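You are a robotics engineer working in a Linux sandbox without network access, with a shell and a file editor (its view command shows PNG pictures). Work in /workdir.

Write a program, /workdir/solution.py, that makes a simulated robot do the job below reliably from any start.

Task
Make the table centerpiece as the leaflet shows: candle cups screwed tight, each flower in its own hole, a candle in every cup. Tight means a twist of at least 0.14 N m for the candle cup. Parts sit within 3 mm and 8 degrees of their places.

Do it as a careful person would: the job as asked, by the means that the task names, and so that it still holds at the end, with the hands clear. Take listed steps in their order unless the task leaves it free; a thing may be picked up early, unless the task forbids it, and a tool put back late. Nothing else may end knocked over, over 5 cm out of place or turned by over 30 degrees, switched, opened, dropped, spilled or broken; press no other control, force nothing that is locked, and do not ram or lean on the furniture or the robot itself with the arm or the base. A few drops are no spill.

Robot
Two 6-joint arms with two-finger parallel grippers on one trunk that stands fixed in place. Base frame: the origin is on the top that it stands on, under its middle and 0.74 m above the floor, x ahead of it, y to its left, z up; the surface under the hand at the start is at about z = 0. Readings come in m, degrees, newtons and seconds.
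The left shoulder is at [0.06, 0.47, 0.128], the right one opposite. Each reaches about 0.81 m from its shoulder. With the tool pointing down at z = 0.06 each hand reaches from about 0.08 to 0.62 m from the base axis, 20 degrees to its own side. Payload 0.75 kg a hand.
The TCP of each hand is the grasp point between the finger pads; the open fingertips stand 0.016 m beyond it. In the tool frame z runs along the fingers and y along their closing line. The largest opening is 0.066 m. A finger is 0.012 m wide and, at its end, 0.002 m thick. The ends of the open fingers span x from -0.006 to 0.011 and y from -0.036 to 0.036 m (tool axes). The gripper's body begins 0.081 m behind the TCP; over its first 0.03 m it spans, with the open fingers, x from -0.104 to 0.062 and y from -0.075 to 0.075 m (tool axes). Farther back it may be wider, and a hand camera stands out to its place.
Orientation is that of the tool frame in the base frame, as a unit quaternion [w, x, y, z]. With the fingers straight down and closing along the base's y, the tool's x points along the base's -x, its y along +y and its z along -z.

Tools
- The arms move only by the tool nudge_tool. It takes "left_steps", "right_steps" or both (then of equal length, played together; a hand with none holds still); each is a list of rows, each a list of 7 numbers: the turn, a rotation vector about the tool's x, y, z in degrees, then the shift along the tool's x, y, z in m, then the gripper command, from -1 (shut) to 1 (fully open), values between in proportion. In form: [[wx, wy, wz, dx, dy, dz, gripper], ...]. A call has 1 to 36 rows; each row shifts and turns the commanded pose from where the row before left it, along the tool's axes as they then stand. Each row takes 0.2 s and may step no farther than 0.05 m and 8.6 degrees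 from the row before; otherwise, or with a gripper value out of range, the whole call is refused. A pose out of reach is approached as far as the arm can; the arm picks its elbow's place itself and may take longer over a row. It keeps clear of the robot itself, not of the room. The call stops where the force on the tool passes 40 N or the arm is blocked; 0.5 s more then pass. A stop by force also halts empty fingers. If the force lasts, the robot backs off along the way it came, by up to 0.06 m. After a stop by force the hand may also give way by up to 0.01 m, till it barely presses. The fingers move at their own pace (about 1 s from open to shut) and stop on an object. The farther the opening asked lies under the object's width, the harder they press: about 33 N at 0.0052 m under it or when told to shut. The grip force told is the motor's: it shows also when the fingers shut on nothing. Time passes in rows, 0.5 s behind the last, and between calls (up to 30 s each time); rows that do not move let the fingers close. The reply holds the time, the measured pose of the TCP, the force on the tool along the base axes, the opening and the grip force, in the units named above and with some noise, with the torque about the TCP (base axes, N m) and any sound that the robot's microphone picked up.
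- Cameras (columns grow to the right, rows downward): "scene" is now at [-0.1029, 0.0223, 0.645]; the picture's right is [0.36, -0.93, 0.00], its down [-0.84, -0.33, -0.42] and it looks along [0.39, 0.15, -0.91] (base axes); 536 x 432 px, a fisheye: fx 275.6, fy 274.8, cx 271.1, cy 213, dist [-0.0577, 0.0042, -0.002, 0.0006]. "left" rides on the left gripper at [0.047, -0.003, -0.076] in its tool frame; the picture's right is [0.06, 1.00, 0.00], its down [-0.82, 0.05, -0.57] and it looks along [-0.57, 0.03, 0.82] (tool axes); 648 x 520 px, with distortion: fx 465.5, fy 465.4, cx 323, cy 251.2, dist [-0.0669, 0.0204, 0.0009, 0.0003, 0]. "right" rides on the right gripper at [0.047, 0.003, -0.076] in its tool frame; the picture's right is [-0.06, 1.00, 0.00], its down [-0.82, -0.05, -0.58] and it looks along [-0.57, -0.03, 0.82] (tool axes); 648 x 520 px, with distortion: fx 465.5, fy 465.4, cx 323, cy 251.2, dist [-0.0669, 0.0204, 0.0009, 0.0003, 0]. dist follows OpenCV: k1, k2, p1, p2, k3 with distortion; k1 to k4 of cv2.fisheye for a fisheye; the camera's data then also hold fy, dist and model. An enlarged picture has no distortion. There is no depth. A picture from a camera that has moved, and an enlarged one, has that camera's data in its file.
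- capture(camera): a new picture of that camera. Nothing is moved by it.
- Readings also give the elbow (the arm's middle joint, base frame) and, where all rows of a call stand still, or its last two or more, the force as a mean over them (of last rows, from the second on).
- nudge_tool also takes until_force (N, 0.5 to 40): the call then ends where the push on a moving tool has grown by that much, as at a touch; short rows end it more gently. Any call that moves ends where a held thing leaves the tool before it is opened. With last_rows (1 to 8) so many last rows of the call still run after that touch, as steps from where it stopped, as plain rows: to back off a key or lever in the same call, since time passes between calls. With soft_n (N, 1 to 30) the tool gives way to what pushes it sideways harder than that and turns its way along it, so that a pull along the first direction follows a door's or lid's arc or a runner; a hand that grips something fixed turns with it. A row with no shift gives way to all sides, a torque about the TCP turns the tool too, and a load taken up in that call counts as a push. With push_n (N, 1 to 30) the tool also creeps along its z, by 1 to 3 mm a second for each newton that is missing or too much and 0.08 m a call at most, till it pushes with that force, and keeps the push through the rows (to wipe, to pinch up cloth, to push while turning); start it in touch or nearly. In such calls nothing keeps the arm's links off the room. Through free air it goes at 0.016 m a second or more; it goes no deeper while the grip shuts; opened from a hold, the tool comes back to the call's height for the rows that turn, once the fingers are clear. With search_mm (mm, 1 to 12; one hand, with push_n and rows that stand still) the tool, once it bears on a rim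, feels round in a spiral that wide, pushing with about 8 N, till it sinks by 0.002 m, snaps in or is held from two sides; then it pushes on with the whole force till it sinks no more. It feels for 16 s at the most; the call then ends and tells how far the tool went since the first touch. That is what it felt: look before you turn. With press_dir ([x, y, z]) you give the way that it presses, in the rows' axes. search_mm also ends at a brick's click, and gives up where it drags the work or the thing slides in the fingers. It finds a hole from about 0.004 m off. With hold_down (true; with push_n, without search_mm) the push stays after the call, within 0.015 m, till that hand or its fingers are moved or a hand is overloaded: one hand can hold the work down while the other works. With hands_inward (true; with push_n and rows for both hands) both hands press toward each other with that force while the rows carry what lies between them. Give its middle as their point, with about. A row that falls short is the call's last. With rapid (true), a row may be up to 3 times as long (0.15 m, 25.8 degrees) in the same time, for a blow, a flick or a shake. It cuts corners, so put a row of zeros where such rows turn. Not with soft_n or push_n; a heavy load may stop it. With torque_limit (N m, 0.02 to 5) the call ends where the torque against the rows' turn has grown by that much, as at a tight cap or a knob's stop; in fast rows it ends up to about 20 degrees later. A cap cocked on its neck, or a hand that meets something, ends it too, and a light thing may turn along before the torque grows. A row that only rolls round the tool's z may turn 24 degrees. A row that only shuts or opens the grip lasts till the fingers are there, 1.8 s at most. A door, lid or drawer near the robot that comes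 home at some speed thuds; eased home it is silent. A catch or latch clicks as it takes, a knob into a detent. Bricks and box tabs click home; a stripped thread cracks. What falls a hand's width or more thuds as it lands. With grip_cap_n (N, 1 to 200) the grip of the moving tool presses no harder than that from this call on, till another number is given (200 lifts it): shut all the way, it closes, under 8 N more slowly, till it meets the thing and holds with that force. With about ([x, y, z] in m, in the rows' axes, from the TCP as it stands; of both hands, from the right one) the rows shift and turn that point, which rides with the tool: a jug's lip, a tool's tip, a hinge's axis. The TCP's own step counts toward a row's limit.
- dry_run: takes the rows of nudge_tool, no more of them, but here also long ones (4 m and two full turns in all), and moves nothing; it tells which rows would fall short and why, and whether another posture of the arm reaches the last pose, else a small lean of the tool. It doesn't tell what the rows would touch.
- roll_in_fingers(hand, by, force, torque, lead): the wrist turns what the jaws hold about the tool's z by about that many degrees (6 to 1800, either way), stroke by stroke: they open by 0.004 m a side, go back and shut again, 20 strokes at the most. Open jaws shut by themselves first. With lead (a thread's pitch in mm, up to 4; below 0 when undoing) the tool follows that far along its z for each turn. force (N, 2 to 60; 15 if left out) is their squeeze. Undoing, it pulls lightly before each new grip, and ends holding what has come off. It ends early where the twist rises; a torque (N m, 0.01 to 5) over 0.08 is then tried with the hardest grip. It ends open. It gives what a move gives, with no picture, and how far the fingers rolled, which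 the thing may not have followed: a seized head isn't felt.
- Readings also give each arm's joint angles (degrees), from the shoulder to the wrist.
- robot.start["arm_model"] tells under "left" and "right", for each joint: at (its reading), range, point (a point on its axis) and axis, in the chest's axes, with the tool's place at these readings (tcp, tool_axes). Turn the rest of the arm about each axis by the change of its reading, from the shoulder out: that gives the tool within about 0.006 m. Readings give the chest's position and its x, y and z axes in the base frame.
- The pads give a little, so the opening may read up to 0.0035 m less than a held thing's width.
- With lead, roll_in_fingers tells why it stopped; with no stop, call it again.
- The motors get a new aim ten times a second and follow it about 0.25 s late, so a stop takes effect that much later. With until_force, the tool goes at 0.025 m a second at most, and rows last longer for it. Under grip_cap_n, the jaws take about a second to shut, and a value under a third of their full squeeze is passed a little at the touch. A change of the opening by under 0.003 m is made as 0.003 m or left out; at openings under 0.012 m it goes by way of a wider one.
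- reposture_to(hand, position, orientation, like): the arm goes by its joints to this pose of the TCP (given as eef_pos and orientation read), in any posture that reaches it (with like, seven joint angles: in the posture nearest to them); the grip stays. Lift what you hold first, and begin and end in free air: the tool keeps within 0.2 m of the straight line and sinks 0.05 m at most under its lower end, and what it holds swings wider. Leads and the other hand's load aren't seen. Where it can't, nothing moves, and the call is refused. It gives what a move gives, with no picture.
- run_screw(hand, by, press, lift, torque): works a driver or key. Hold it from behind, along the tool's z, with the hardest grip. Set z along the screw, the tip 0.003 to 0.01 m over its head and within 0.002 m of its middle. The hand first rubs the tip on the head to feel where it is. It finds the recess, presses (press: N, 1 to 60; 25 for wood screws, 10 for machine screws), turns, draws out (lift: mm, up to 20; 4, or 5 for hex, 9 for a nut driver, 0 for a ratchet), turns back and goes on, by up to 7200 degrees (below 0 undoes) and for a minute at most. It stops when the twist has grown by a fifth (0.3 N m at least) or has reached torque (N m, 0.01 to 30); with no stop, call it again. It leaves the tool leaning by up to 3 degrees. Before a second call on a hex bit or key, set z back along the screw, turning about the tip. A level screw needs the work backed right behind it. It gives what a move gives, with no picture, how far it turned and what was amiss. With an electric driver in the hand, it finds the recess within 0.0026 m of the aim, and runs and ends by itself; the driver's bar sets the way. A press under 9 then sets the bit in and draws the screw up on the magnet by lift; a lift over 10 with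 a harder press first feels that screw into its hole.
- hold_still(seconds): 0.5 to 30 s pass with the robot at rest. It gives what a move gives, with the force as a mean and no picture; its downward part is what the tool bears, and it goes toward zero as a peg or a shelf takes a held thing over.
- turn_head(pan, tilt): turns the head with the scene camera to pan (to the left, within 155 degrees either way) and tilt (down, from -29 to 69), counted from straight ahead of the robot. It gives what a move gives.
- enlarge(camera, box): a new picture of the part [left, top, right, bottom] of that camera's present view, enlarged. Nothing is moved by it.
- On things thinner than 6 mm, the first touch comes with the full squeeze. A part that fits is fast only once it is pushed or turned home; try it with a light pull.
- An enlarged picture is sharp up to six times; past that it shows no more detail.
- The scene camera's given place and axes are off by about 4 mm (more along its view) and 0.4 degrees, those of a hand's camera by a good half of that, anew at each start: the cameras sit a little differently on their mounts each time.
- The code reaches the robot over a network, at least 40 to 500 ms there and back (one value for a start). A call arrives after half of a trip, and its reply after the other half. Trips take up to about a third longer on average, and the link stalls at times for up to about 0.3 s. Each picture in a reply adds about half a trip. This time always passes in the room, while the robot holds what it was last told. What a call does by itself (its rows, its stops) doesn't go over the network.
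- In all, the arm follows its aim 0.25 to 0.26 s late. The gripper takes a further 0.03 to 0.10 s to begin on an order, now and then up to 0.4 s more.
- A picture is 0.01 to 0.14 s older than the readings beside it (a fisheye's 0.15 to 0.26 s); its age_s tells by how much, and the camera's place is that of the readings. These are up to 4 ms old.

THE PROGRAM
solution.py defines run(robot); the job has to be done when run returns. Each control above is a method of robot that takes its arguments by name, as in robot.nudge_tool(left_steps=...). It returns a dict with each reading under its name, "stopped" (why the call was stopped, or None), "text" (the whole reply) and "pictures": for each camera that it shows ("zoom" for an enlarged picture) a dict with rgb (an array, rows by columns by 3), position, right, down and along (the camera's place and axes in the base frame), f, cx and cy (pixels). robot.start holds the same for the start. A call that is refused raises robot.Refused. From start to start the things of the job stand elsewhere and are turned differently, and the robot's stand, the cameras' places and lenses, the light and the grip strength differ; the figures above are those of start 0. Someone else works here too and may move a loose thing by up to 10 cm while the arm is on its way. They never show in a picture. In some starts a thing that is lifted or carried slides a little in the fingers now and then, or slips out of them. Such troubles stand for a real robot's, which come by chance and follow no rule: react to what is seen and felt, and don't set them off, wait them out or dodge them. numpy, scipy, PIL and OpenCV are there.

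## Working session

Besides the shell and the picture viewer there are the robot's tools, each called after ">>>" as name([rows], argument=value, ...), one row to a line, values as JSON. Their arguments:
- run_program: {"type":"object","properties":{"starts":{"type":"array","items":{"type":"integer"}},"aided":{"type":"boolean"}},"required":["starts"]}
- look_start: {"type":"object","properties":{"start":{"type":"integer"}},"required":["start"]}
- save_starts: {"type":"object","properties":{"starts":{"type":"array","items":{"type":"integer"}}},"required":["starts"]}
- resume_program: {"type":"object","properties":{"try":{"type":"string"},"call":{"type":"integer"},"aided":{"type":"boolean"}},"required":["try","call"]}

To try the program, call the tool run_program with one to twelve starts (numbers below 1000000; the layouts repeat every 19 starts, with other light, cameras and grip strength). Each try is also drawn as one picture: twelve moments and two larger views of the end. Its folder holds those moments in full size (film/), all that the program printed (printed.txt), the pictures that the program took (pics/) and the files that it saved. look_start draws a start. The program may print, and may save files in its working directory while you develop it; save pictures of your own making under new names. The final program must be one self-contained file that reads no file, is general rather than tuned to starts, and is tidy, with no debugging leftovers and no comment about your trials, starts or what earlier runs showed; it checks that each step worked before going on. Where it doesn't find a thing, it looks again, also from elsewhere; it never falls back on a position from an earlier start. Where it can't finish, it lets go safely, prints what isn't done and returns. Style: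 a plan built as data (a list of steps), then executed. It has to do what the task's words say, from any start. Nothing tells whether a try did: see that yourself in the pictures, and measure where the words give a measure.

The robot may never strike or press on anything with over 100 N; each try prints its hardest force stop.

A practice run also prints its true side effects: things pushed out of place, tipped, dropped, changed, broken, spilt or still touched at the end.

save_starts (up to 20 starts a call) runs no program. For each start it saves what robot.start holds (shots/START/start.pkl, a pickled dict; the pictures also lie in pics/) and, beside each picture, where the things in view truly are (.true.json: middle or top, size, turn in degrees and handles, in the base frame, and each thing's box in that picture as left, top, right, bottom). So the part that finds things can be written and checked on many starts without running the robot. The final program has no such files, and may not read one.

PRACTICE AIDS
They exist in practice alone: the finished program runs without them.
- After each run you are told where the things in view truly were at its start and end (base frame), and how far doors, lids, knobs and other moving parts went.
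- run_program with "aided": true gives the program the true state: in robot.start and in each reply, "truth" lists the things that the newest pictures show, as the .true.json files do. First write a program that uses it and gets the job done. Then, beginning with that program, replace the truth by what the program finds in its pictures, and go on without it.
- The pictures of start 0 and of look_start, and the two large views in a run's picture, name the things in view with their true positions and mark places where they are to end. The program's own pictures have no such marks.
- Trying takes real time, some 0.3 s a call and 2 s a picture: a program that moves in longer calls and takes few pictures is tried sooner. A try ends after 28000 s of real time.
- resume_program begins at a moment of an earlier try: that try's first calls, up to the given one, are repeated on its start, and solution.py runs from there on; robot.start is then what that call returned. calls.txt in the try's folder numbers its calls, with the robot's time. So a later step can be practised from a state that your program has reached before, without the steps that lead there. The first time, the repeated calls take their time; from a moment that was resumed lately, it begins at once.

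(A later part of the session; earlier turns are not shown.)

>>> run_program(starts=[200,201,202,203,204,205,206,207,208,209,210,211])

```text
start 200: the program ran to its end; ended at 2092 s after 1223 calls; force stops 0; side effects: none; picture: runs/044_start200/film.png
truly, at the start (base frame, m): moss planter middle [0.301, 0.058, 0.028], turned 4.0 degrees; rose pick middle [0.451, 0.565, 0.013], turned 104.0 degrees; marigold pick middle [0.189, -0.12, 0.019], turned -144.0 degrees; hydrangea pick middle [0.133, 0.271, 0.02], turned -131.0 degrees; marigold pick middle [0.231, 0.217, 0.019], turned 95.0 degrees; rose pick middle [0.213, -0.416, 0.013], turned 48.0 degrees; rose pick middle [0.302, 0.563, 0.013], turned -55.0 degrees; hydrangea pick middle [0.314, -0.11, 0.02], turned 95.0 degrees; marigold pick middle [0.556, 0.253, 0.019], turned -71.0 degrees; hydrangea pick middle [0.512, -0.406, 0.02], turned -97.0 degrees; rose pick middle [0.074, -0.126, 0.013], turned 166.0 degrees; taper candle middle [0.425, 0.428, 0.071], turned -89.0 degrees; taper candle middle [0.425, 0.368, 0.071], turned -89.0 degrees; taper candle middle [0.426, 0.308, 0.071], turned -89.0 degrees; candle cup middle [0.42, -0.152, 0.02], turned -36.0 degrees; candle cup middle [0.494, -0.312, 0.02], turned -107.0 degrees
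truly, at the end (base frame, m): moss planter middle [0.303, 0.059, 0.028], turned 5.0 degrees; rose pick middle [0.434, 0.12, 0.056], turned 168.0 degrees; marigold pick middle [0.307, 0.009, 0.055], turned -164.0 degrees; hydrangea pick middle [0.239, 0.004, 0.059], turned -24.0 degrees; marigold pick middle [0.366, 0.115, 0.055], turned -130.0 degrees; rose pick middle [0.443, 0.021, 0.056], turned 142.0 degrees; rose pick middle [0.171, -0.002, 0.056], turned -15.0 degrees; hydrangea pick middle [0.375, 0.015, 0.059], turned -142.0 degrees; marigold pick middle [0.231, 0.103, 0.055], turned -31.0 degrees; hydrangea pick middle [0.298, 0.109, 0.059], turned -145.0 degrees; rose pick middle [0.163, 0.097, 0.056], turned -179.0 degrees; taper candle middle [0.404, 0.068, 0.126], turned -145.0 degrees; taper candle middle [0.302, 0.059, 0.126], turned -131.0 degrees; taper candle middle [0.201, 0.05, 0.126], turned -131.0 degrees; candle cup middle [0.201, 0.051, 0.066], turned 136.0 degrees; candle cup middle [0.404, 0.068, 0.066], turned -72.0 degrees

start 201: the program ran to its end; ended at 2742 s after 1506 calls; force stops 0; side effects: none; picture: runs/044_start201/film.png
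truly, at the start (base frame, m): moss planter middle [0.247, 0.117, 0.028], turned -176.0 degrees; rose pick middle [0.116, 0.345, 0.013], turned 102.0 degrees; marigold pick middle [0.293, -0.073, 0.019], turned 42.0 degrees; hydrangea pick middle [0.498, 0.13, 0.02], turned -60.0 degrees; marigold pick middle [0.285, 0.476, 0.029], turned 63.0 degrees; rose pick middle [0.444, 0.552, 0.013], turned -125.0 degrees; hydrangea pick middle [0.129, -0.108, 0.02], turned -52.0 degrees; marigold pick middle [0.52, 0.411, 0.019], turned 88.0 degrees; hydrangea pick middle [0.314, -0.475, 0.02], turned -158.0 degrees; rose pick middle [0.492, -0.031, 0.013], turned -98.0 degrees; taper candle middle [0.426, 0.445, 0.071], turned -82.0 degrees; taper candle middle [0.434, 0.385, 0.071], turned -82.0 degrees; taper candle middle [0.442, 0.326, 0.071], turned -82.0 degrees; candle cup middle [0.495, -0.148, 0.02], turned -133.0 degrees; candle cup middle [0.101, -0.267, 0.02], turned 16.0 degrees; candle cup middle [0.525, -0.28, 0.02], turned 51.0 degrees
truly, at the end (base frame, m): moss planter middle [0.248, 0.116, 0.028], turned -176.0 degrees; rose pick middle [0.387, 0.075, 0.056], turned -113.0 degrees; marigold pick middle [0.183, 0.061, 0.055], turned -25.0 degrees; hydrangea pick middle [0.252, 0.066, 0.059], turned -16.0 degrees; marigold pick middle [0.245, 0.166, 0.055], turned 160.0 degrees; rose pick middle [0.116, 0.057, 0.056], turned -178.0 degrees; rose pick middle [0.109, 0.156, 0.056], turned 78.0 degrees; hydrangea pick middle [0.177, 0.161, 0.059], turned -70.0 degrees; marigold pick middle [0.319, 0.071, 0.055], turned -5.0 degrees; hydrangea pick middle [0.312, 0.17, 0.059], turned -159.0 degrees; rose pick middle [0.38, 0.175, 0.056], turned 49.0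 degrees; taper candle middle [0.349, 0.124, 0.126], turned -130.0 degrees; taper candle middle [0.248, 0.116, 0.126], turned -147.0 degrees; taper candle middle [0.146, 0.109, 0.126], turned -131.0 degrees; candle cup middle [0.146, 0.109, 0.066], turned -49.0 degrees; candle cup middle [0.35, 0.123, 0.066], turned -34.0 degrees
Setback: the rose did not go in
Setback: the marigold did not go in
Setback: stopped in row 10 (left hand): the held thing left the tool; the commanded pose is now the measured one
Setback: the marigold did not go in

start 202: the program ran to its end; ended at 1972 s after 1221 calls; force stops 0; side effects: none; picture: runs/044_start202/film.png
truly, at the start (base frame, m): moss planter middle [0.346, -0.011, 0.028], turned -93.0 degrees; rose pick middle [0.519, 0.073, 0.013], turned -83.0 degrees; marigold pick middle [0.409, -0.285, 0.019], turned -172.0 degrees; hydrangea pick middle [0.303, 0.467, 0.02], turned -21.0 degrees; marigold pick middle [0.51, -0.016, 0.019], turned -48.0 degrees; rose pick middle [0.497, -0.208, 0.013], turned 47.0 degrees; rose pick middle [0.537, 0.365, 0.013], turned -170.0 degrees; hydrangea pick middle [0.439, -0.37, 0.02], turned 89.0 degrees; marigold pick middle [0.538, 0.226, 0.019], turned -175.0 degrees; hydrangea pick middle [0.255, -0.483, 0.02], turned -49.0 degrees; rose pick middle [0.103, -0.098, 0.013], turned -89.0 degrees; taper candle middle [0.446, 0.331, 0.071], turned -105.0 degrees; taper candle middle [0.43, 0.273, 0.071], turned -105.0 degrees; taper candle middle [0.414, 0.215, 0.071], turned -105.0 degrees; candle cup middle [0.415, -0.529, 0.02], turned -19.0 degrees; candle cup middle [0.151, -0.342, 0.02], turned 73.0 degrees
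truly, at the end (base frame, m): moss planter middle [0.346, -0.011, 0.028], turned -93.0 degrees; rose pick middle [0.289, -0.145, 0.056], turned 8.0 degrees; marigold pick middle [0.296, -0.008, 0.055], turned -35.0 degrees; hydrangea pick middle [0.396, -0.013, 0.059], turned -46.0 degrees; marigold pick middle [0.399, 0.055, 0.055], turned -140.0 degrees; rose pick middle [0.402, 0.123, 0.056], turned -146.0 degrees; rose pick middle [0.389, -0.149, 0.056], turned -54.0 degrees; hydrangea pick middle [0.299, 0.059, 0.059], turned -155.0 degrees; marigold pick middle [0.393, -0.081, 0.055], turned 91.0 degrees; hydrangea pick middle [0.293, -0.077, 0.059], turned -153.0 degrees; rose pick middle [0.302, 0.127, 0.056], turned -137.0 degrees; taper candle middle [0.345, -0.011, 0.126], turned -3.0 degrees; taper candle middle [0.35, 0.091, 0.126], turned -123.0 degrees; taper candle middle [0.341, -0.113, 0.126], turned 146.0 degrees; candle cup middle [0.346, -0.011, 0.066], turned -94.0 degrees; candle cup middle [0.341, -0.113, 0.066], turned -142.0 degrees
Setback: the fingers missed the candle cup

start 203: the program ran to its end; ended at 3210 s after 1973 calls; force stops 0; side effects: none; picture: runs/044_start203/film.png
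truly, at the start (base frame, m): moss planter middle [0.36, -0.023, 0.028], turned -3.0 degrees; rose pick middle [0.168, 0.333, 0.013], turned -167.0 degrees; marigold pick middle [0.413, -0.459, 0.019], turned 62.0 degrees; hydrangea pick middle [0.323, 0.155, 0.02], turned 63.0 degrees; marigold pick middle [0.424, 0.147, 0.019], turned 81.0 degrees; rose pick middle [0.275, -0.448, 0.012], turned -65.0 degrees; rose pick middle [0.438, 0.381, 0.013], turned -51.0 degrees; hydrangea pick middle [0.432, -0.29, 0.02], turned 65.0 degrees; marigold pick middle [0.196, 0.124, 0.019], turned 164.0 degrees; hydrangea pick middle [0.188, -0.335, 0.02], turned -1.0 degrees; rose pick middle [0.101, -0.261, 0.013], turned 56.0 degrees; taper candle middle [0.504, 0.233, 0.071], turned -87.0 degrees; taper candle middle [0.507, 0.174, 0.071], turned -87.0 degrees; taper candle middle [0.511, 0.114, 0.071], turned -87.0 degrees; candle cup middle [0.514, -0.278, 0.02], turned 97.0 degrees; candle cup middle [0.494, -0.378, 0.02], turned -98.0 degrees
truly, at the end (base frame, m): moss planter middle [0.36, -0.025, 0.028], turned -3.0 degrees; rose pick middle [0.227, 0.032, 0.056], turned -110.0 degrees; marigold pick middle [0.357, -0.075, 0.055], turned -170.0 degrees; hydrangea pick middle [0.363, 0.025, 0.059], turned -18.0 degrees; marigold pick middle [0.43, 0.02, 0.055], turned 134.0 degrees; rose pick middle [0.221, -0.067, 0.056], turned 86.0 degrees; rose pick middle [0.493, -0.083, 0.056], turned -43.0 degrees; hydrangea pick middle [0.289, -0.071, 0.059], turned -154.0 degrees; marigold pick middle [0.294, 0.028, 0.055], turned -19.0 degrees; hydrangea pick middle [0.425, -0.079, 0.059], turned 116.0 degrees; rose pick middle [0.498, 0.017, 0.056], turned -138.0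 degrees; taper candle middle [0.359, -0.025, 0.126], turned 175.0 degrees; taper candle middle [0.258, -0.019, 0.126], turned -125.0 degrees; taper candle middle [0.461, -0.031, 0.126], turned -64.0 degrees; candle cup middle [0.36, -0.025, 0.066], turned -117.0 degrees; candle cup middle [0.461, -0.031, 0.066], turned 19.0 degrees
Setback: the candle cup does not get tight
Setback: the candle did not go in

start 204: the program ran to its end; ended at 1964 s after 1311 calls; force stops 0; side effects: none; picture: runs/044_start204/film.png
truly, at the start (base frame, m): moss planter middle [0.346, 0.039, 0.028], turned -93.0 degrees; rose pick middle [0.188, -0.054, 0.013], turned -149.0 degrees; marigold pick middle [0.569, -0.38, 0.019], turned -67.0 degrees; hydrangea pick middle [0.62, 0.294, 0.02], turned 128.0 degrees; marigold pick middle [0.249, 0.426, 0.04], turned 134.0 degrees; rose pick middle [0.503, -0.049, 0.013], turned 1.0 degrees; rose pick middle [0.052, 0.195, 0.013], turned 105.0 degrees; hydrangea pick middle [0.066, -0.244, 0.02], turned -89.0 degrees; marigold pick middle [0.198, 0.032, 0.019], turned 93.0 degrees; hydrangea pick middle [0.252, -0.182, 0.019], turned -70.0 degrees; rose pick middle [0.487, -0.268, 0.013], turned -68.0 degrees; taper candle middle [0.419, 0.402, 0.071], turned -91.0 degrees; taper candle middle [0.418, 0.342, 0.071], turned -91.0 degrees; taper candle middle [0.417, 0.282, 0.071], turned -91.0 degrees; candle cup middle [0.282, -0.446, 0.02], turned -108.0 degrees; candle cup middle [0.475, -0.46, 0.02], turned 156.0 degrees
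truly, at the end (base frame, m): moss planter middle [0.346, 0.039, 0.028], turned -93.0 degrees; rose pick middle [0.402, 0.172, 0.056], turned -139.0 degrees; marigold pick middle [0.296, 0.042, 0.055], turned -139.0 degrees; hydrangea pick middle [0.396, 0.037, 0.059], turned -31.0 degrees; marigold pick middle [0.399, 0.104, 0.055], turned 11.0 degrees; rose pick middle [0.389, -0.099, 0.056], turned 128.0 degrees; rose pick middle [0.303, 0.177, 0.056], turned 154.0 degrees; hydrangea pick middle [0.299, 0.11, 0.059], turned -154.0 degrees; marigold pick middle [0.392, -0.031, 0.055], turned -34.0 degrees; hydrangea pick middle [0.292, -0.026, 0.059], turned 43.0 degrees; rose pick middle [0.289, -0.095, 0.056], turned -92.0 degrees; taper candle middle [0.346, 0.039, 0.126], turned -140.0 degrees; taper candle middle [0.35, 0.141, 0.126], turned -124.0 degrees; taper candle middle [0.341, -0.062, 0.126], turned 164.0 degrees; candle cup middle [0.351, 0.141, 0.066], turned 139.0 degrees; candle cup middle [0.341, -0.063, 0.066], turned -7.0 degrees
Setback: the candle cup did not go in

start 205: the program ran to its end; ended at 1949 s after 1274 calls; force stops 0; side effects: none; picture: runs/044_start205/film.png
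truly, at the start (base frame, m): moss planter middle [0.36, -0.03, 0.028], turned -90.0 degrees; rose pick middle [0.493, 0.022, 0.013], turned -9.0 degrees; marigold pick middle [0.505, -0.223, 0.019], turned 52.0 degrees; hydrangea pick middle [0.155, 0.302, 0.02], turned -74.0 degrees; marigold pick middle [0.533, 0.386, 0.019], turned -7.0 degrees; rose pick middle [0.416, -0.471, 0.013], turned 102.0 degrees; rose pick middle [0.291, 0.457, 0.013], turned -106.0 degrees; hydrangea pick middle [0.416, -0.356, 0.02], turned -128.0 degrees; marigold pick middle [0.508, 0.156, 0.019], turned -26.0 degrees; hydrangea pick middle [0.455, -0.547, 0.02], turned -116.0 degrees; rose pick middle [0.507, -0.119, 0.013], turned 177.0 degrees; taper candle middle [0.421, 0.351, 0.071], turned -87.0 degrees; taper candle middle [0.425, 0.291, 0.071], turned -87.0 degrees; taper candle middle [0.428, 0.231, 0.071], turned -87.0 degrees; candle cup middle [0.542, -0.404, 0.02], turned -64.0 degrees; candle cup middle [0.197, -0.17, 0.02], turned 29.0 degrees
truly, at the end (base frame, m): moss planter middle [0.358, -0.033, 0.028], turned -90.0 degrees; rose pick middle [0.407, -0.169, 0.056], turned -58.0 degrees; marigold pick middle [0.409, 0.035, 0.055], turned -150.0 degrees; hydrangea pick middle [0.408, -0.033, 0.059], turned -61.0 degrees; marigold pick middle [0.408, -0.101, 0.055], turned -49.0 degrees; rose pick middle [0.409, 0.103, 0.056], turned -131.0 degrees; rose pick middle [0.307, -0.168, 0.056], turned -30.0 degrees; hydrangea pick middle [0.309, 0.036, 0.059], turned -155.0 degrees; marigold pick middle [0.308, -0.032, 0.055], turned -77.0 degrees; hydrangea pick middle [0.308, -0.1, 0.059], turned -151.0 degrees; rose pick middle [0.309, 0.104, 0.056],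 turned -149.0 degrees; taper candle middle [0.358, -0.033, 0.126], turned 13.0 degrees; taper candle middle [0.359, 0.069, 0.126], turned -106.0 degrees; taper candle middle [0.357, -0.134, 0.126], turned -166.0 degrees; candle cup middle [0.358, -0.135, 0.066], turned 123.0 degrees; candle cup middle [0.359, 0.069, 0.066], turned 90.0 degrees
Setback: the candle cup did not go in

start 206: the program ran to its end; ended at 2098 s after 1276 calls; force stops 0; side effects: none; picture: runs/044_start206/film.png
truly, at the start (base frame, m): moss planter middle [0.354, -0.041, 0.028], turned -90.0 degrees; rose pick middle [0.2, 0.112, 0.013], turned -139.0 degrees; marigold pick middle [0.171, -0.373, 0.019], turned -5.0 degrees; hydrangea pick middle [0.387, 0.182, 0.033], turned -66.0 degrees; marigold pick middle [0.529, 0.203, 0.019], turned -130.0 degrees; rose pick middle [0.197, 0.003, 0.013], turned -7.0 degrees; rose pick middle [0.134, 0.32, 0.013], turned -5.0 degrees; hydrangea pick middle [0.216, -0.155, 0.02], turned -149.0 degrees; marigold pick middle [0.336, 0.432, 0.019], turned -83.0 degrees; hydrangea pick middle [0.401, -0.493, 0.02], turned -53.0 degrees; rose pick middle [0.065, -0.141, 0.013], turned -87.0 degrees; taper candle middle [0.425, 0.313, 0.071], turned -87.0 degrees; taper candle middle [0.428, 0.254, 0.071], turned -87.0 degrees; taper candle middle [0.432, 0.194, 0.071], turned -87.0 degrees; candle cup middle [0.409, -0.312, 0.02], turned 87.0 degrees; candle cup middle [0.408, -0.39, 0.02], turned 149.0 degrees
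truly, at the end (base frame, m): moss planter middle [0.354, -0.041, 0.028], turned -90.0 degrees; rose pick middle [0.305, -0.177, 0.056], turned -35.0 degrees; marigold pick middle [0.404, 0.027, 0.055], turned 113.0 degrees; hydrangea pick middle [0.305, -0.109, 0.059], turned 129.0 degrees; marigold pick middle [0.304, -0.041, 0.055], turned -152.0 degrees; rose pick middle [0.304, 0.095, 0.056], turned 78.0 degrees; rose pick middle [0.404, 0.095, 0.056], turned 46.0 degrees; hydrangea pick middle [0.304, 0.026, 0.059], turned -165.0 degrees; marigold pick middle [0.405, -0.109, 0.055], turned 88.0 degrees; hydrangea pick middle [0.404, -0.041, 0.059], turned -118.0 degrees; rose pick middle [0.405, -0.177, 0.056], turned 149.0 degrees; taper candle middle [0.354, 0.061, 0.126], turned -106.0 degrees; taper candle middle [0.355, -0.041, 0.126], turned -90.0 degrees; taper candle middle [0.355, -0.143, 0.126], turned 28.0 degrees; candle cup middle [0.354, -0.041, 0.066], turned -104.0 degrees; candle cup middle [0.355, -0.143, 0.066], turned -62.0 degrees
Setback: the candle cup has been moved
Setback: the candle has shifted in the fingers
Setback: the candle is not where it seemed to be

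start 207: the program ran to its end; ended at 2162 s after 1287 calls; force stops 0; side effects: none; picture: runs/044_start207/film.png
truly, at the start (base frame, m): moss planter middle [0.368, -0.022, 0.028], turned -89.0 degrees; rose pick middle [0.519, 0.047, 0.013], turned 5.0 degrees; marigold pick middle [0.513, -0.316, 0.019], turned 173.0 degrees; hydrangea pick middle [0.237, 0.197, 0.044], turned -153.0 degrees; marigold pick middle [0.553, 0.231, 0.019], turned -123.0 degrees; rose pick middle [0.169, -0.05, 0.013], turned 118.0 degrees; rose pick middle [0.16, 0.302, 0.013], turned 34.0 degrees; hydrangea pick middle [0.43, -0.274, 0.02], turned 107.0 degrees; marigold pick middle [0.223, 0.066, 0.019], turned 23.0 degrees; hydrangea pick middle [0.093, -0.316, 0.02], turned -171.0 degrees; rose pick middle [0.518, -0.12, 0.013], turned 146.0 degrees; taper candle middle [0.421, 0.344, 0.071], turned -88.0 degrees; taper candle middle [0.422, 0.285, 0.071], turned -88.0 degrees; taper candle middle [0.424, 0.225, 0.071], turned -88.0 degrees; candle cup middle [0.201, -0.181, 0.02], turned -167.0 degrees; candle cup middle [0.618, -0.381, 0.02], turned 176.0 degrees
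truly, at the end (base frame, m): moss planter middle [0.369, -0.021, 0.028], turned -89.0 degrees; rose pick middle [0.321, -0.158, 0.056], turned -41.0 degrees; marigold pick middle [0.42, -0.088, 0.055], turned 2.0 degrees; hydrangea pick middle [0.317, 0.045, 0.059], turned -135.0 degrees; marigold pick middle [0.417, 0.048, 0.055], turned -118.0 degrees; rose pick middle [0.422, -0.156, 0.056], turned 61.0 degrees; rose pick middle [0.415, 0.116, 0.056], turned 109.0 degrees; hydrangea pick middle [0.418, -0.02, 0.059], turned -136.0 degrees; marigold pick middle [0.319, -0.022, 0.055], turned -41.0 degrees; hydrangea pick middle [0.32, -0.09, 0.059], turned -179.0 degrees; rose pick middle [0.315, 0.114, 0.056], turned -116.0 degrees; taper candle middle [0.368, -0.022, 0.126], turned 92.0 degrees; taper candle middle [0.366, 0.081, 0.126], turned -105.0 degrees; taper candle middle [0.371, -0.123, 0.126], turned -147.0 degrees; candle cup middle [0.366, 0.081, 0.066], turned -104.0 degrees; candle cup middle [0.371, -0.123, 0.066], turned 125.0 degrees
Setback: stopped in row 7 (right hand): the held thing left the tool; the commanded pose is now the measured one
Setback: the hydrangea did not go in

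start 208: the program ran to its end; ended at 2028 s after 1307 calls; force stops 0; side effects: none; picture: runs/044_start208/film.png
truly, at the start (base frame, m): moss planter middle [0.287, 0.044, 0.028], turned -16.0 degrees; rose pick middle [0.448, 0.304, 0.013], turned 167.0 degrees; marigold pick middle [0.335, -0.163, 0.019], turned 44.0 degrees; hydrangea pick middle [0.15, 0.209, 0.02], turned -108.0 degrees; marigold pick middle [0.216, 0.486, 0.019], turned 18.0 degrees; rose pick middle [0.032, -0.219, 0.013], turned 34.0 degrees; rose pick middle [0.4, 0.521, 0.013], turned 47.0 degrees; hydrangea pick middle [0.378, -0.319, 0.02], turned -137.0 degrees; marigold pick middle [0.175, 0.253, 0.018], turned -5.0 degrees; hydrangea pick middle [0.382, -0.418, 0.02], turned -137.0 degrees; rose pick middle [0.286, -0.471, 0.034], turned -26.0 degrees; taper candle middle [0.369, 0.371, 0.071], turned -92.0 degrees; taper candle middle [0.367, 0.311, 0.071], turned -92.0 degrees; taper candle middle [0.365, 0.251, 0.071], turned -92.0 degrees; candle cup middle [0.519, -0.397, 0.02], turned 133.0 degrees; candle cup middle [0.419, -0.168, 0.02], turned -52.0 degrees
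truly, at the end (base frame, m): moss planter middle [0.288, 0.045, 0.028], turned -16.0 degrees; rose pick middle [0.405, -0.04, 0.056], turned 25.0 degrees; marigold pick middle [0.274, -0.004, 0.055], turned -166.0 degrees; hydrangea pick middle [0.339, -0.022, 0.059], turned -163.0 degrees; marigold pick middle [0.367, 0.074, 0.055], turned 14.0 degrees; rose pick middle [0.143, 0.034, 0.056], turned -135.0 degrees; rose pick middle [0.171, 0.13, 0.056], turned -1.0 degrees; hydrangea pick middle [0.209, 0.015, 0.059], turned -167.0 degrees; marigold pick middle [0.236, 0.111, 0.055], turned -18.0 degrees; hydrangea pick middle [0.301, 0.093, 0.059], turned -135.0 degrees; rose pick middle [0.432, 0.056, 0.056], turned 56.0 degrees; taper candle middle [0.287, 0.045, 0.126], turned -135.0 degrees; taper candle middle [0.385, 0.017, 0.126], turned 135.0 degrees; taper candle middle [0.19, 0.073, 0.126], turned -135.0 degrees; candle cup middle [0.288, 0.045, 0.066], turned 144.0 degrees; candle cup middle [0.189, 0.073, 0.066], turned 43.0 degrees
Setback: the fingers missed the rose

start 209: the program ran to its end; ended at 2385 s after 1407 calls; force stops 0; side effects: none; picture: runs/044_start209/film.png
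truly, at the start (base frame, m): moss planter middle [0.36, 0.07, 0.028], turned -90.0 degrees; rose pick middle [0.259, 0.552, 0.013], turned 18.0 degrees; marigold pick middle [0.18, 0.093, 0.019], turned -137.0 degrees; hydrangea pick middle [0.507, 0.253, 0.02], turned -84.0 degrees; marigold pick middle [0.177, 0.293, 0.019], turned 0.0 degrees; rose pick middle [0.277, -0.432, 0.013], turned 161.0 degrees; rose pick middle [0.225, 0.194, 0.013], turned 53.0 degrees; hydrangea pick middle [0.395, -0.262, 0.02], turned 179.0 degrees; marigold pick middle [0.515, 0.433, 0.019], turned 124.0 degrees; hydrangea pick middle [0.428, -0.399, 0.02], turned 13.0 degrees; rose pick middle [0.182, -0.385, 0.013], turned 8.0 degrees; taper candle middle [0.421, 0.412, 0.071], turned -98.0 degrees; taper candle middle [0.413, 0.353, 0.071], turned -98.0 degrees; taper candle middle [0.405, 0.293, 0.071], turned -98.0 degrees; candle cup middle [0.495, -0.282, 0.02], turned 92.0 degrees; candle cup middle [0.123, -0.085, 0.02], turned 176.0 degrees
truly, at the end (base frame, m): moss planter middle [0.359, 0.071, 0.028], turned -90.0 degrees; rose pick middle [0.308, 0.207, 0.056], turned 32.0 degrees; marigold pick middle [0.409, 0.003, 0.055], turned -2.0 degrees; hydrangea pick middle [0.309, 0.002, 0.059], turned -28.0 degrees; marigold pick middle [0.408, 0.139, 0.055], turned -29.0 degrees; rose pick middle [0.408, 0.207, 0.056], turned -116.0 degrees; rose pick middle [0.41, -0.065, 0.056], turned 45.0 degrees; hydrangea pick middle [0.409, 0.071, 0.059], turned -89.0 degrees; marigold pick middle [0.309, 0.071, 0.055], turned -83.0 degrees; hydrangea pick middle [0.308, 0.138, 0.059], turned -155.0 degrees; rose pick middle [0.309, -0.066, 0.056], turned -102.0 degrees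; taper candle middle [0.359, 0.071, 0.126], turned -137.0 degrees; taper candle middle [0.359, -0.031, 0.126], turned 150.0 degrees; taper candle middle [0.358, 0.173, 0.126], turned -120.0 degrees; candle cup middle [0.359, 0.071, 0.066], turned -178.0 degrees; candle cup middle [0.359, -0.031, 0.066], turned 43.0 degrees
Setback: the fingers missed the candle cup
Setback: the hydrangea did not go in

start 210: the program ran to its end; ended at 2027 s after 1226 calls; force stops 0; side effects: none; picture: runs/044_start210/film.png
truly, at the start (base frame, m): moss planter middle [0.249, 0.046, 0.028], turned -172.0 degrees; rose pick middle [0.495, 0.322, 0.013], turned -44.0 degrees; marigold pick middle [0.229, -0.44, 0.019], turned 123.0 degrees; hydrangea pick middle [0.499, 0.192, 0.02], turned 173.0 degrees; marigold pick middle [0.406, 0.441, 0.019], turned 88.0 degrees; rose pick middle [0.257, -0.137, 0.013], turned -45.0 degrees; rose pick middle [0.595, 0.345, 0.013], turned -171.0 degrees; hydrangea pick middle [0.445, -0.109, 0.02], turned 93.0 degrees; marigold pick middle [0.491, 0.422, 0.019], turned -77.0 degrees; hydrangea pick middle [0.473, -0.227, 0.02], turned 139.0 degrees; rose pick middle [0.143, -0.128, 0.013], turned -72.0 degrees; taper candle middle [0.416, 0.362, 0.071], turned -92.0 degrees; taper candle middle [0.414, 0.302, 0.071], turned -92.0 degrees; taper candle middle [0.412, 0.242, 0.071], turned -92.0 degrees; candle cup middle [0.422, -0.314, 0.02], turned 96.0 degrees; candle cup middle [0.234, -0.114, 0.02], turned -30.0 degrees
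truly, at the end (base frame, m): moss planter middle [0.249, 0.046, 0.028], turned -172.0 degrees; rose pick middle [0.376, 0.116, 0.056], turned -67.0 degrees; marigold pick middle [0.242, 0.096, 0.055], turned -173.0 degrees; hydrangea pick middle [0.256, -0.003, 0.059], turned -22.0 degrees; marigold pick middle [0.19, -0.013, 0.055], turned 10.0 degrees; rose pick middle [0.391, 0.017, 0.056], turned 41.0 degrees; rose pick middle [0.107, 0.075, 0.056], turned 8.0 degrees; hydrangea pick middle [0.309, 0.106, 0.059], turned -128.0 degrees; marigold pick middle [0.324, 0.006, 0.055], turned 53.0 degrees; hydrangea pick middle [0.175, 0.086, 0.059], turned -173.0 degrees; rose pick middle [0.122, -0.023, 0.056], turned 174.0 degrees; taper candle middle [0.249, 0.047, 0.126], turned -142.0 degrees; taper candle middle [0.35, 0.061, 0.126], turned -112.0 degrees; taper candle middle [0.148, 0.031, 0.126], turned -141.0 degrees; candle cup middle [0.249, 0.046, 0.066], turned -85.0 degrees; candle cup middle [0.148, 0.031, 0.066], turned 122.0 degrees
Setback: the rose did not go in

start 211: the program ran to its end; ended at 2118 s after 1309 calls; force stops 0; side effects: none; picture: runs/044_start211/film.png
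truly, at the start (base frame, m): moss planter middle [0.36, -0.03, 0.028], turned -90.0 degrees; rose pick middle [0.227, 0.1, 0.013], turned 157.0 degrees; marigold pick middle [0.203, -0.169, 0.019], turned 41.0 degrees; hydrangea pick middle [0.222, -0.029, 0.02], turned 38.0 degrees; marigold pick middle [0.483, -0.101, 0.019], turned -73.0 degrees; rose pick middle [0.544, -0.253, 0.013], turned 158.0 degrees; rose pick middle [0.066, 0.167, 0.013], turned 16.0 degrees; hydrangea pick middle [0.386, -0.501, 0.02], turned -116.0 degrees; marigold pick middle [0.309, 0.455, 0.019], turned -30.0 degrees; hydrangea pick middle [0.179, -0.28, 0.02], turned -21.0 degrees; rose pick middle [0.198, -0.488, 0.013], turned 10.0 degrees; taper candle middle [0.49, 0.359, 0.071], turned -100.0 degrees; taper candle middle [0.48, 0.3, 0.071], turned -100.0 degrees; taper candle middle [0.47, 0.24, 0.071], turned -100.0 degrees; candle cup middle [0.41, -0.252, 0.02], turned -90.0 degrees; candle cup middle [0.525, -0.354, 0.02], turned 30.0 degrees
truly, at the end (base frame, m): moss planter middle [0.36, -0.03, 0.028], turned -90.0 degrees; rose pick middle [0.41, 0.106, 0.056], turned -122.0 degrees; marigold pick middle [0.41, 0.038, 0.055], turned 29.0 degrees; hydrangea pick middle [0.41, -0.03, 0.059], turned -60.0 degrees; marigold pick middle [0.309, -0.03, 0.055], turned -136.0 degrees; rose pick middle [0.31, 0.106, 0.056], turned -147.0 degrees; rose pick middle [0.41, -0.167, 0.056], turned -40.0 degrees; hydrangea pick middle [0.31, 0.038, 0.059], turned -151.0 degrees; marigold pick middle [0.41, -0.098, 0.055], turned -45.0 degrees; hydrangea pick middle [0.31, -0.098, 0.059], turned -153.0 degrees; rose pick middle [0.31, -0.166, 0.056], turned -134.0 degrees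; taper candle middle [0.36, 0.071, 0.126], turned -151.0 degrees; taper candle middle [0.359, -0.031, 0.126], turned 89.0 degrees; taper candle middle [0.36, -0.133, 0.126], turned -179.0 degrees; candle cup middle [0.36, 0.072, 0.066], turned -72.0 degrees; candle cup middle [0.36, -0.132, 0.066], turned -150.0 degrees
Setback: the marigold is not where it seemed to be
Setback: the fingers did not get round the part
```

```bash
cd /workdir
ls runs/044_start203; sed -n '1,3p;150,156p' runs/044_start203/calls.txt | cut -c1-260; ls runs/044_start203/pics | wc -l;  ls runs/044_start203/pics | head -4; cat runs/044_start203/pics/*_zoom.json | head -c 600
```

```text
calls.txt
film
film.png
pics
printed.txt
solution.py
1 0.9 s reposture_to
2 4.9 s nudge_tool
3 6.0 s reposture_to
150 334.0 s nudge_tool
151 335.0 s nudge_tool
152 336.0 s nudge_tool
153 337.0 s nudge_tool
154 338.2 s nudge_tool
155 339.2 s reposture_to
156 342.0 s nudge_tool
836
000_left.json
000_left.png
000_right.json
000_right.png
{"position": [-0.0927, 0.0, 0.6505], "right": [0.0007, -1.0, 0.0], "down": [-0.866, -0.0006, -0.5], "along": [0.5, 0.0003, -0.866], "f": 385.8, "cx": 268.1, "cy": 252.9, "age_s": 0.208}{"position": [-0.0927, 0.0, 0.6505], "right": [0.0007, -1.0, 0.0], "down": [-0.866, -0.0006, -0.5], "along": [0.5, 0.0003, -0.866], "f": 1243.9, "cx": 246.6, "cy": 383.7, "age_s": 0.214}{"position": [0.2811, 0.0686, 0.362], "right": [-0.8656, 0.4845, -0.1262], "down": [0.4959, 0.8646, -0.0814], "along": [0.0697, -0.133, -0.9887], "f": 445.1, "cx": 323.2, "cy": 251.4, "age_s": 0.119}{"position": [0.1479, 0.1036, 
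```

```bash
cd /workdir; cmp solution.py dev/final_v1.py && echo same; ls runs | tail -20; cat src/85_fitting.py
```

```text
same
042_start46
042_start47
042_start49
043_start100
043_start119
043_start50
043_start51
043_start52
044_start200
044_start201
044_start202
044_start203
044_start204
044_start205
044_start206
044_start207
044_start208
044_start209
044_start210
044_start211


# ---------------------------------------------------------------- fitting the parts

FREE_TWIST, TIGHT_TWIST = 0.11, 0.27  # N m as read; the wrist's own friction is part of them
LEAD = 1.5 * MM  # of the studs' thread
RELAY_COST = 3.0  # of one hand starting a cup on its stud for the other to tighten
TIGHT_SPOT = 5.0  # a pick that adds more cost than this is better not tried as the part lies


@dataclass(eq=False)
class Seat:
    """Where a part belongs: its lower end in the planter's axes, and how high above that it begins to enter."""
    shape: Shape
    name: str
    place: np.ndarray
    depth: float
    base: "Seat" = None  # the seat that has to be filled first
    part: Thing = None
    tried: bool = False  # whether a part has been brought here since the last look
    done: bool = False


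def stroke_lengths(q, ok):
    """For each of the SPINS: through how many of them the hand can turn on clockwise from there."""
    onward = ok & np.roll(ok, 1) & (np.abs(q - np.roll(q, 1, 0)).max(1) < 45 * DEG)
    return np.cumprod([np.roll(onward, step) for step in range(len(ok) - 1)], 0).sum(0)


def is_tight(readings):
    """Whether the twist has been high twice running or very high once; a single high reading may be friction."""
    return min(readings[-2:]) >= TIGHT_TWIST or readings[-1] >= 1.4 * TIGHT_TWIST


class Fitter(Handler):
    """Brings parts to their seats."""

    def seat_pose(self, seat, height=0):
        return self.room.planter.pose @ shift(seat.place + UP * height)

    def in_seat(self, seat, pose):
        """Where a part in that pose has its lower end, counted from its place in the seat."""
        return carry(invert(self.seat_pose(seat)), pose[:3, 3])

    def way_to_seat(self, arm, hold, width, seat):
        """The best way to seat a part held like that: its cost (infinite if there is none), spin and stroke."""
        poses = self.seat_pose(seat) @ SPINS @ invert(hold)
        heights = (0, seat.depth + 0.015, APPROACH + 0.005)
        q, ok, strain = reachable(arm, *(raised(poses, height) for height in (-0.004, *heights)))
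        costs, strokes = np.full(len(SPINS), np.inf), np.zeros(len(SPINS))
        if ok.any():
            stages = [arm.solve(raised(poses[ok], height))[0] for height in heights]
            gap = np.min([self.clearance(arm, stage, width + 0.01, without=[seat.part], alone=True)
                          for stage in stages], 0)
            costs[ok] = np.where(gap > 0, 1.5 * strain[ok] + 2 * np.clip(1 - gap / 0.007, 0, 1) ** 2, np.inf)
        if seat.shape is CUP:
            strokes = stroke_lengths(q, np.isfinite(costs) & (strain < 0.7))
            costs = np.where(strokes > 2, costs + 4 / np.sqrt(strokes + 0.01), np.inf)
        else:
            costs += 0.03 * np.abs(q[:, 5])
        costs += 0.6 * np.maximum(np.cos(q[:, 2] - arm.crook), 0)  # a folded arm is steadier
        best = np.argmin(costs)
        return costs[best], SPINS[best], strokes[best] * 2 * np.pi / len(SPINS)

    def costs_to_seat(self, seat):
        """For each arm and grip: what it costs from there to get the part seated."""
        shape = seat.shape
        seating = np.array([grip in shape.seating_grips for grip in shape.grips])
        costs = np.array([[self.way_to_seat(arm, grip.hold, grip.width, seat)[0] + 0.01 * abs(grip.angle)
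                           if fits else np.inf for grip, fits in zip(shape.grips, seating)] for arm in self.arms])
        if shape is CUP:
            costs = np.where(seating, np.minimum(costs, costs.min() + RELAY_COST), costs)
        for _ in range(3):
            costs = np.minimum(costs, (pass_costs(shape) * (1 + 2 * (shape is CUP)) + costs[::-1, None]).min(-1))
        return costs

    def best_way(self, thing, onward):
        """The cheapest way to pick the part up and get it seated: cost, arm, grip, the tool's pose and its opening."""
        ways = [(cost + min(onward[number, index], 9), arm, thing.shape.grips[index], pose, opening)
                for number, arm in enumerate(self.arms) for cost, index, pose, opening in self.ways_to_take(arm, thing)]
        return min(ways, key=lambda way: way[0] + self.chance.uniform(0, self.whim),
                   default=(20, self.nearest_arm(thing), None, None, None))

    def times_sought(self, thing):
        return sum(length(thing.middle - place) < 0.02 for place in self.sought)

    def hindrance(self, thing, onward):
        """What it would cost to pick the part up without the loose part that is most in the way, and that part."""
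        found = []
        for other in self.loose():
            if other is not thing and length(other.middle - thing.middle) < 0.13:
                self.room.things.remove(other)
                found.append((self.best_way(thing, onward)[0], other))
                self.room.things.append(other)
        return min(found, key=lambda pair: pair[0], default=(np.inf, None))

    def choose(self, shape, onward):
        """The part that is easiest to get seated, and the arm for it; one that lies on the planter goes first."""
        if not self.loose(shape):
            self.search(shape)
        elif min(map(self.times_sought, self.loose(shape))) % 4 == 3:
            with suppress(Setback):
                self.search(shape)
        ways = {thing: self.best_way(thing, onward) for thing in self.loose(shape)}
        thing = min(ways, key=lambda thing: ways[thing][0] - 3 * thing.quality - 5 * self.lies_on_planter(thing)
                    + 2 * self.times_sought(thing))
        return thing, ways[thing][1]

    def fetch(self, seat):
        """Picks up a part for the seat. If that lies in a tight spot, makes room or picks up what is in the way."""
        self.map_table(seat.shape)
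        onward = self.costs_to_seat(seat)
        thing, arm = self.choose(seat.shape, onward)
        failures = self.times_sought(thing)
        self.sought.append(thing.middle)
        thing = self.study(thing, arm)
        cost, arm, grip, pose, opening = self.best_way(thing, onward)
        cramped = cost > onward.min() + TIGHT_SPOT
        if (cramped or failures % 3 == 2) and self.make_room(thing):
            return
        easier, other = self.hindrance(thing, onward) if cramped else (cost, None)
        if easier < cost - TIGHT_SPOT:
            say("in the way", other.shape.name, other.middle, easier, cost)
            thing = self.study(other, self.nearest_arm(other))
            cost, arm, grip, pose, opening = self.best_way(thing, np.zeros((len(self.arms), len(thing.shape.grips))))
        if grip is None:
            raise Setback("the " + thing.shape.name + " cannot be reached")
        say("pick", thing.shape.name, thing.middle, "tilt", round(np.arccos(thing.pose[2, 2]) / DEG), "q", round(thing.quality, 2), arm.side, grip.station, grip.angle, "cost", round(cost, 2), "open", opening, truth_error(self.last_picture, thing.shape, thing.pose))
        self.pick_up(arm, thing, grip, pose, opening)
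        if thing.shape in FLOWERS and self.lies_on_planter(thing) and thing.pose[2, 2] < 0.9:
            self.put_down(arm)
        else:
            self.measure(arm)

    def advance(self, seat):
        """Does the next thing that brings a part nearer to the seat; gives whether it has been put in."""
        arm = next((arm for arm in self.arms if arm.held), None)
        if arm is None:
            return self.fetch(seat)
        shape = seat.shape
        if arm.held.shape is not shape:
            return self.put_down(arm)
        passes = np.array([hands_apart(arm.hold, arm.opening, grip).min() for grip in shape.grips])
        if shape.can_seat(arm.hold, 8) and np.isfinite(self.way_to_seat(arm, arm.hold, arm.opening, seat)[0]):
            if arm.hold_is_sure:
                return self.put_in(arm, seat)
            self.offer(arm, shape.grips[np.argmin(passes + self.chance.uniform(0, 0.3, len(passes)))])
            return False
        passes += self.costs_to_seat(seat)[1 - self.arms.index(arm)] + self.chance.uniform(0, self.whim, len(passes))
        if np.isinf(passes.min()) or shape is CUP and shape.can_seat(arm.hold, 8):
            self.put_down(arm)
        else:
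            self.hand_over(arm, shape.grips[np.argmin(passes)])
        return False

    def hover(self, arm, seat, place):
        """Brings the hand over the seat and finds the planter from there; place is the tool in the seat's axes."""
        self.park(self.other(arm))
        self.go(arm, arm.solve(self.seat_pose(seat, APPROACH) @ place)[0])
        before = self.room.planter.pose
        if not self.follow_planter(self.picture(arm)):
            say("NO MOSS")
            self.park(arm)
            self.track_planter()
            self.go(arm, arm.solve(self.seat_pose(seat, APPROACH) @ place)[0])
        moved = length(carry(self.room.planter.pose, seat.place) - carry(before, seat.place))
        say("planter moved %.1f" % (moved * 1e3))
        if moved > 0.008:
            raise Setback("the planter has been moved")

    def enter(self, arm, seat, place):
        """Brings the part's lower end into the mouth of its seat, feeling round a little if it meets the rim."""
        tip = arm.hold[:3, 3]
        for attempt in range(4):
            aside = shift([*self.chance.normal(0, 0.8 * MM * (attempt > 0), 2), 0])
            above = self.seat_pose(seat, seat.depth + 0.005) @ aside @ place
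            self.slide(arm, raised(above, 0.003), 0.008)
            self.settle(arm, above, tip, 0.7 * MM, 2.5 * MM)
            for down in MM * np.array([3, 6, 9, 12]):
                self.settle(arm, raised(above, -down), tip, 0.7 * MM, 1.5 * MM, tries=1)
            say("enter", (aside[:2, 3] * 1e3).round(1), (self.in_seat(seat, arm.pose @ arm.hold) * 1e3).round(1), arm.force)
            if seat.shape in FLOWERS and self.drift(arm) > 1.5 * MM:
                return False
            if self.in_seat(seat, arm.pose @ arm.hold)[2] < seat.depth - 0.003:
                return True
        return False

    def put_in(self, arm, seat):
        """Lowers the held part into its seat and lets go; gives False if it has shifted in the fingers on the way."""
        _, spin, stroke = self.way_to_seat(arm, arm.hold, arm.opening, seat)
        self.hover(arm, seat, spin @ invert(arm.hold))
        self.check_hold(arm)
        if not arm.hold_is_sure:
            return False
        place, seat.tried = spin @ invert(arm.hold), True
        if not self.enter(arm, seat, place):
            self.lift(arm, 0.04)
            arm.hold_is_sure, seat.tried = False, arm.opening < 0.003
            raise Setback("the " + seat.shape.name + " did not go in")
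        if seat.shape is CUP:
            self.twist(arm, seat, place, stroke, 0.002)
        else:
            self.slide(arm, self.seat_pose(seat, -0.002) @ place, 0.003)
        say("down", (self.in_seat(seat, arm.pose @ arm.hold) * 1e3).round(1), arm.force, arm.opening)
        self.let_go(arm, 0.01)
        self.lift(arm)
        return True

    def twist(self, arm, seat, place, stroke, height):
        """Turns the held cup clockwise by one stroke at most; gives how far it went and whether it is tight."""
        def turn_to(start, end, **options):
            angles = np.linspace(start, end, int((end - start) / (6 * DEG)) + 2)[1:]
            self.trace(arm, self.seat_pose(seat, height) @ turn(2, -angles) @ place, **options)

        def turned(near):
            now = invert(self.seat_pose(seat)) @ arm.pose @ invert(place) @ turn(2, near)
            return near - np.arctan2(now[1, 0], now[0, 0])

        angle, short_steps, readings = 0, 0, [0.0, -arm.torque @ arm.pose[:3, 2]]
        while angle < stroke - DEG and not is_tight(readings):
            short_steps = 3 if readings[-1] > FREE_TWIST else max(short_steps - 1, 0)
            goal = min(angle + (3 if short_steps else 90) * DEG, stroke)
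            try:
                turn_to(angle, goal, **({} if short_steps else {"torque_limit": FREE_TWIST}))
                angle = goal
            except Setback:
                angle, short_steps = max(turned(goal), angle + 2 * DEG), 5
            readings.append(-arm.torque @ arm.pose[:3, 2])
            say("twist", "%.0f" % (angle / DEG), "tz %.2f" % readings[-1], (self.in_seat(seat, arm.pose @ arm.hold) * 1e3).round(1), arm.opening, self.peek(arm, seat) if is_tight(readings) else "")
            if arm.opening < 0.025:
                raise Setback("the fingers slid off the candle cup")
        return angle, is_tight(readings)

    def tighten(self, seat):
        """Turns a cup that stands on its stud, stroke by stroke, until it is tight."""
        ways = [(*self.way_to_seat(arm, grip.hold, grip.width, seat), arm, grip)
                for arm in self.arms for grip in CUP.seating_grips]
        cost, spin, stroke, arm, grip = min(
            ways, key=lambda way: way[0] + 0.01 * abs(way[4].angle) + self.chance.uniform(0, self.whim))
        if np.isinf(cost):
            raise Setback("the candle cup cannot be reached")
        say("tighten", arm.side, grip.angle, round(stroke / DEG))
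        place, station = spin @ invert(grip.hold), carry(grip.hold, UP * grip.station)
        height = np.clip(self.in_seat(seat, seat.part.pose)[2], 2 * MM, 5 * MM)
        self.set_grip(arm, grip.width + LEEWAY)
        self.hover(arm, seat, place)
        self.slide(arm, self.seat_pose(seat, 0.025) @ place)
        self.settle(arm, self.seat_pose(seat, 0.025) @ place, station, MM, 4 * MM, tries=4)
        self.slide(arm, self.seat_pose(seat, height) @ place, 0.006)
        for _ in range(int(1800 * DEG / stroke) + 1):
            seat.part.pose = self.seat_pose(seat, height) @ spin
            self.line_up(arm, seat.part.pose @ invert(grip.hold), station)
            self.shut_on(arm, seat.part, grip)
            angle, tight = self.twist(arm, seat, place, stroke, height - MM)
            self.let_go(arm)
            seat.part.pose = self.seat_pose(seat)
            if tight:
                return self.lift(arm)
            height = max(height - LEAD * angle / (2 * np.pi), 2 * MM)
            way_back = np.linspace(angle, 0, int(angle / (8 * DEG)) + 2)
            self.trace(arm, self.seat_pose(seat, height) @ turn(2, -way_back) @ place)
        self.lift(arm)
        raise Setback("the candle cup does not get tight")

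    def sits(self, seat, pictures, slack):
        """The part in the seat as the pictures show it, and whether it sits at most that much too high."""
        shape, home = seat.shape, self.seat_pose(seat)
        floor = home[2, 3] + (0.04 if shape in FLOWERS else 0.002 if shape is CUP else seat.depth)
        part = Thing(shape, *fit_part(shape, home, pictures, (2 * MM, 2 * MM, 6 * MM), (0.03, 0.03, 0.1), floor=floor))
        off = part.middle - carry(home, shape.middle)
        note("fit", pose=part.pose, shape=shape.name, pics=[p.n for p in pictures])
        say("sits", seat.name, len(pictures), "q %.2f" % part.quality, (off * 1e3).round(1), truth_error(pictures[-1], shape, part.pose) if pictures else "")
        return part, part.quality > (0.35 if shape in FLOWERS else 0.5) and length(off[:2]) < 0.005 and off[2] < slack

    def inspect(self, seat, slack=0.0022):
        """Looks from two sides whether a part sits in the seat, and enters it in the map if so."""
        room, middle = self.room, carry(self.seat_pose(seat), seat.shape.middle)
        for arm in self.arms:
            if arm.held:
                self.park(arm)
        room.things = [thing for thing in room.things if thing is not seat.part
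                       and (thing.seat or thing.holder or length(thing.middle - middle) > 0.025)]
        expected, seat.part = Thing(seat.shape, self.seat_pose(seat)), None
        room.things.append(expected)
        for _ in range(2):
            pictures = self.look_at(middle, 2, leans=(30, 45), half=0.1)
            for picture in pictures:
                self.follow_planter(picture)
            part, sits = self.sits(seat, pictures, slack)
            if sits:
                expected.pose, expected.seat, seat.part = part.pose, seat, expected
                break
        seat.tried = False
        return seat.part is not None
```

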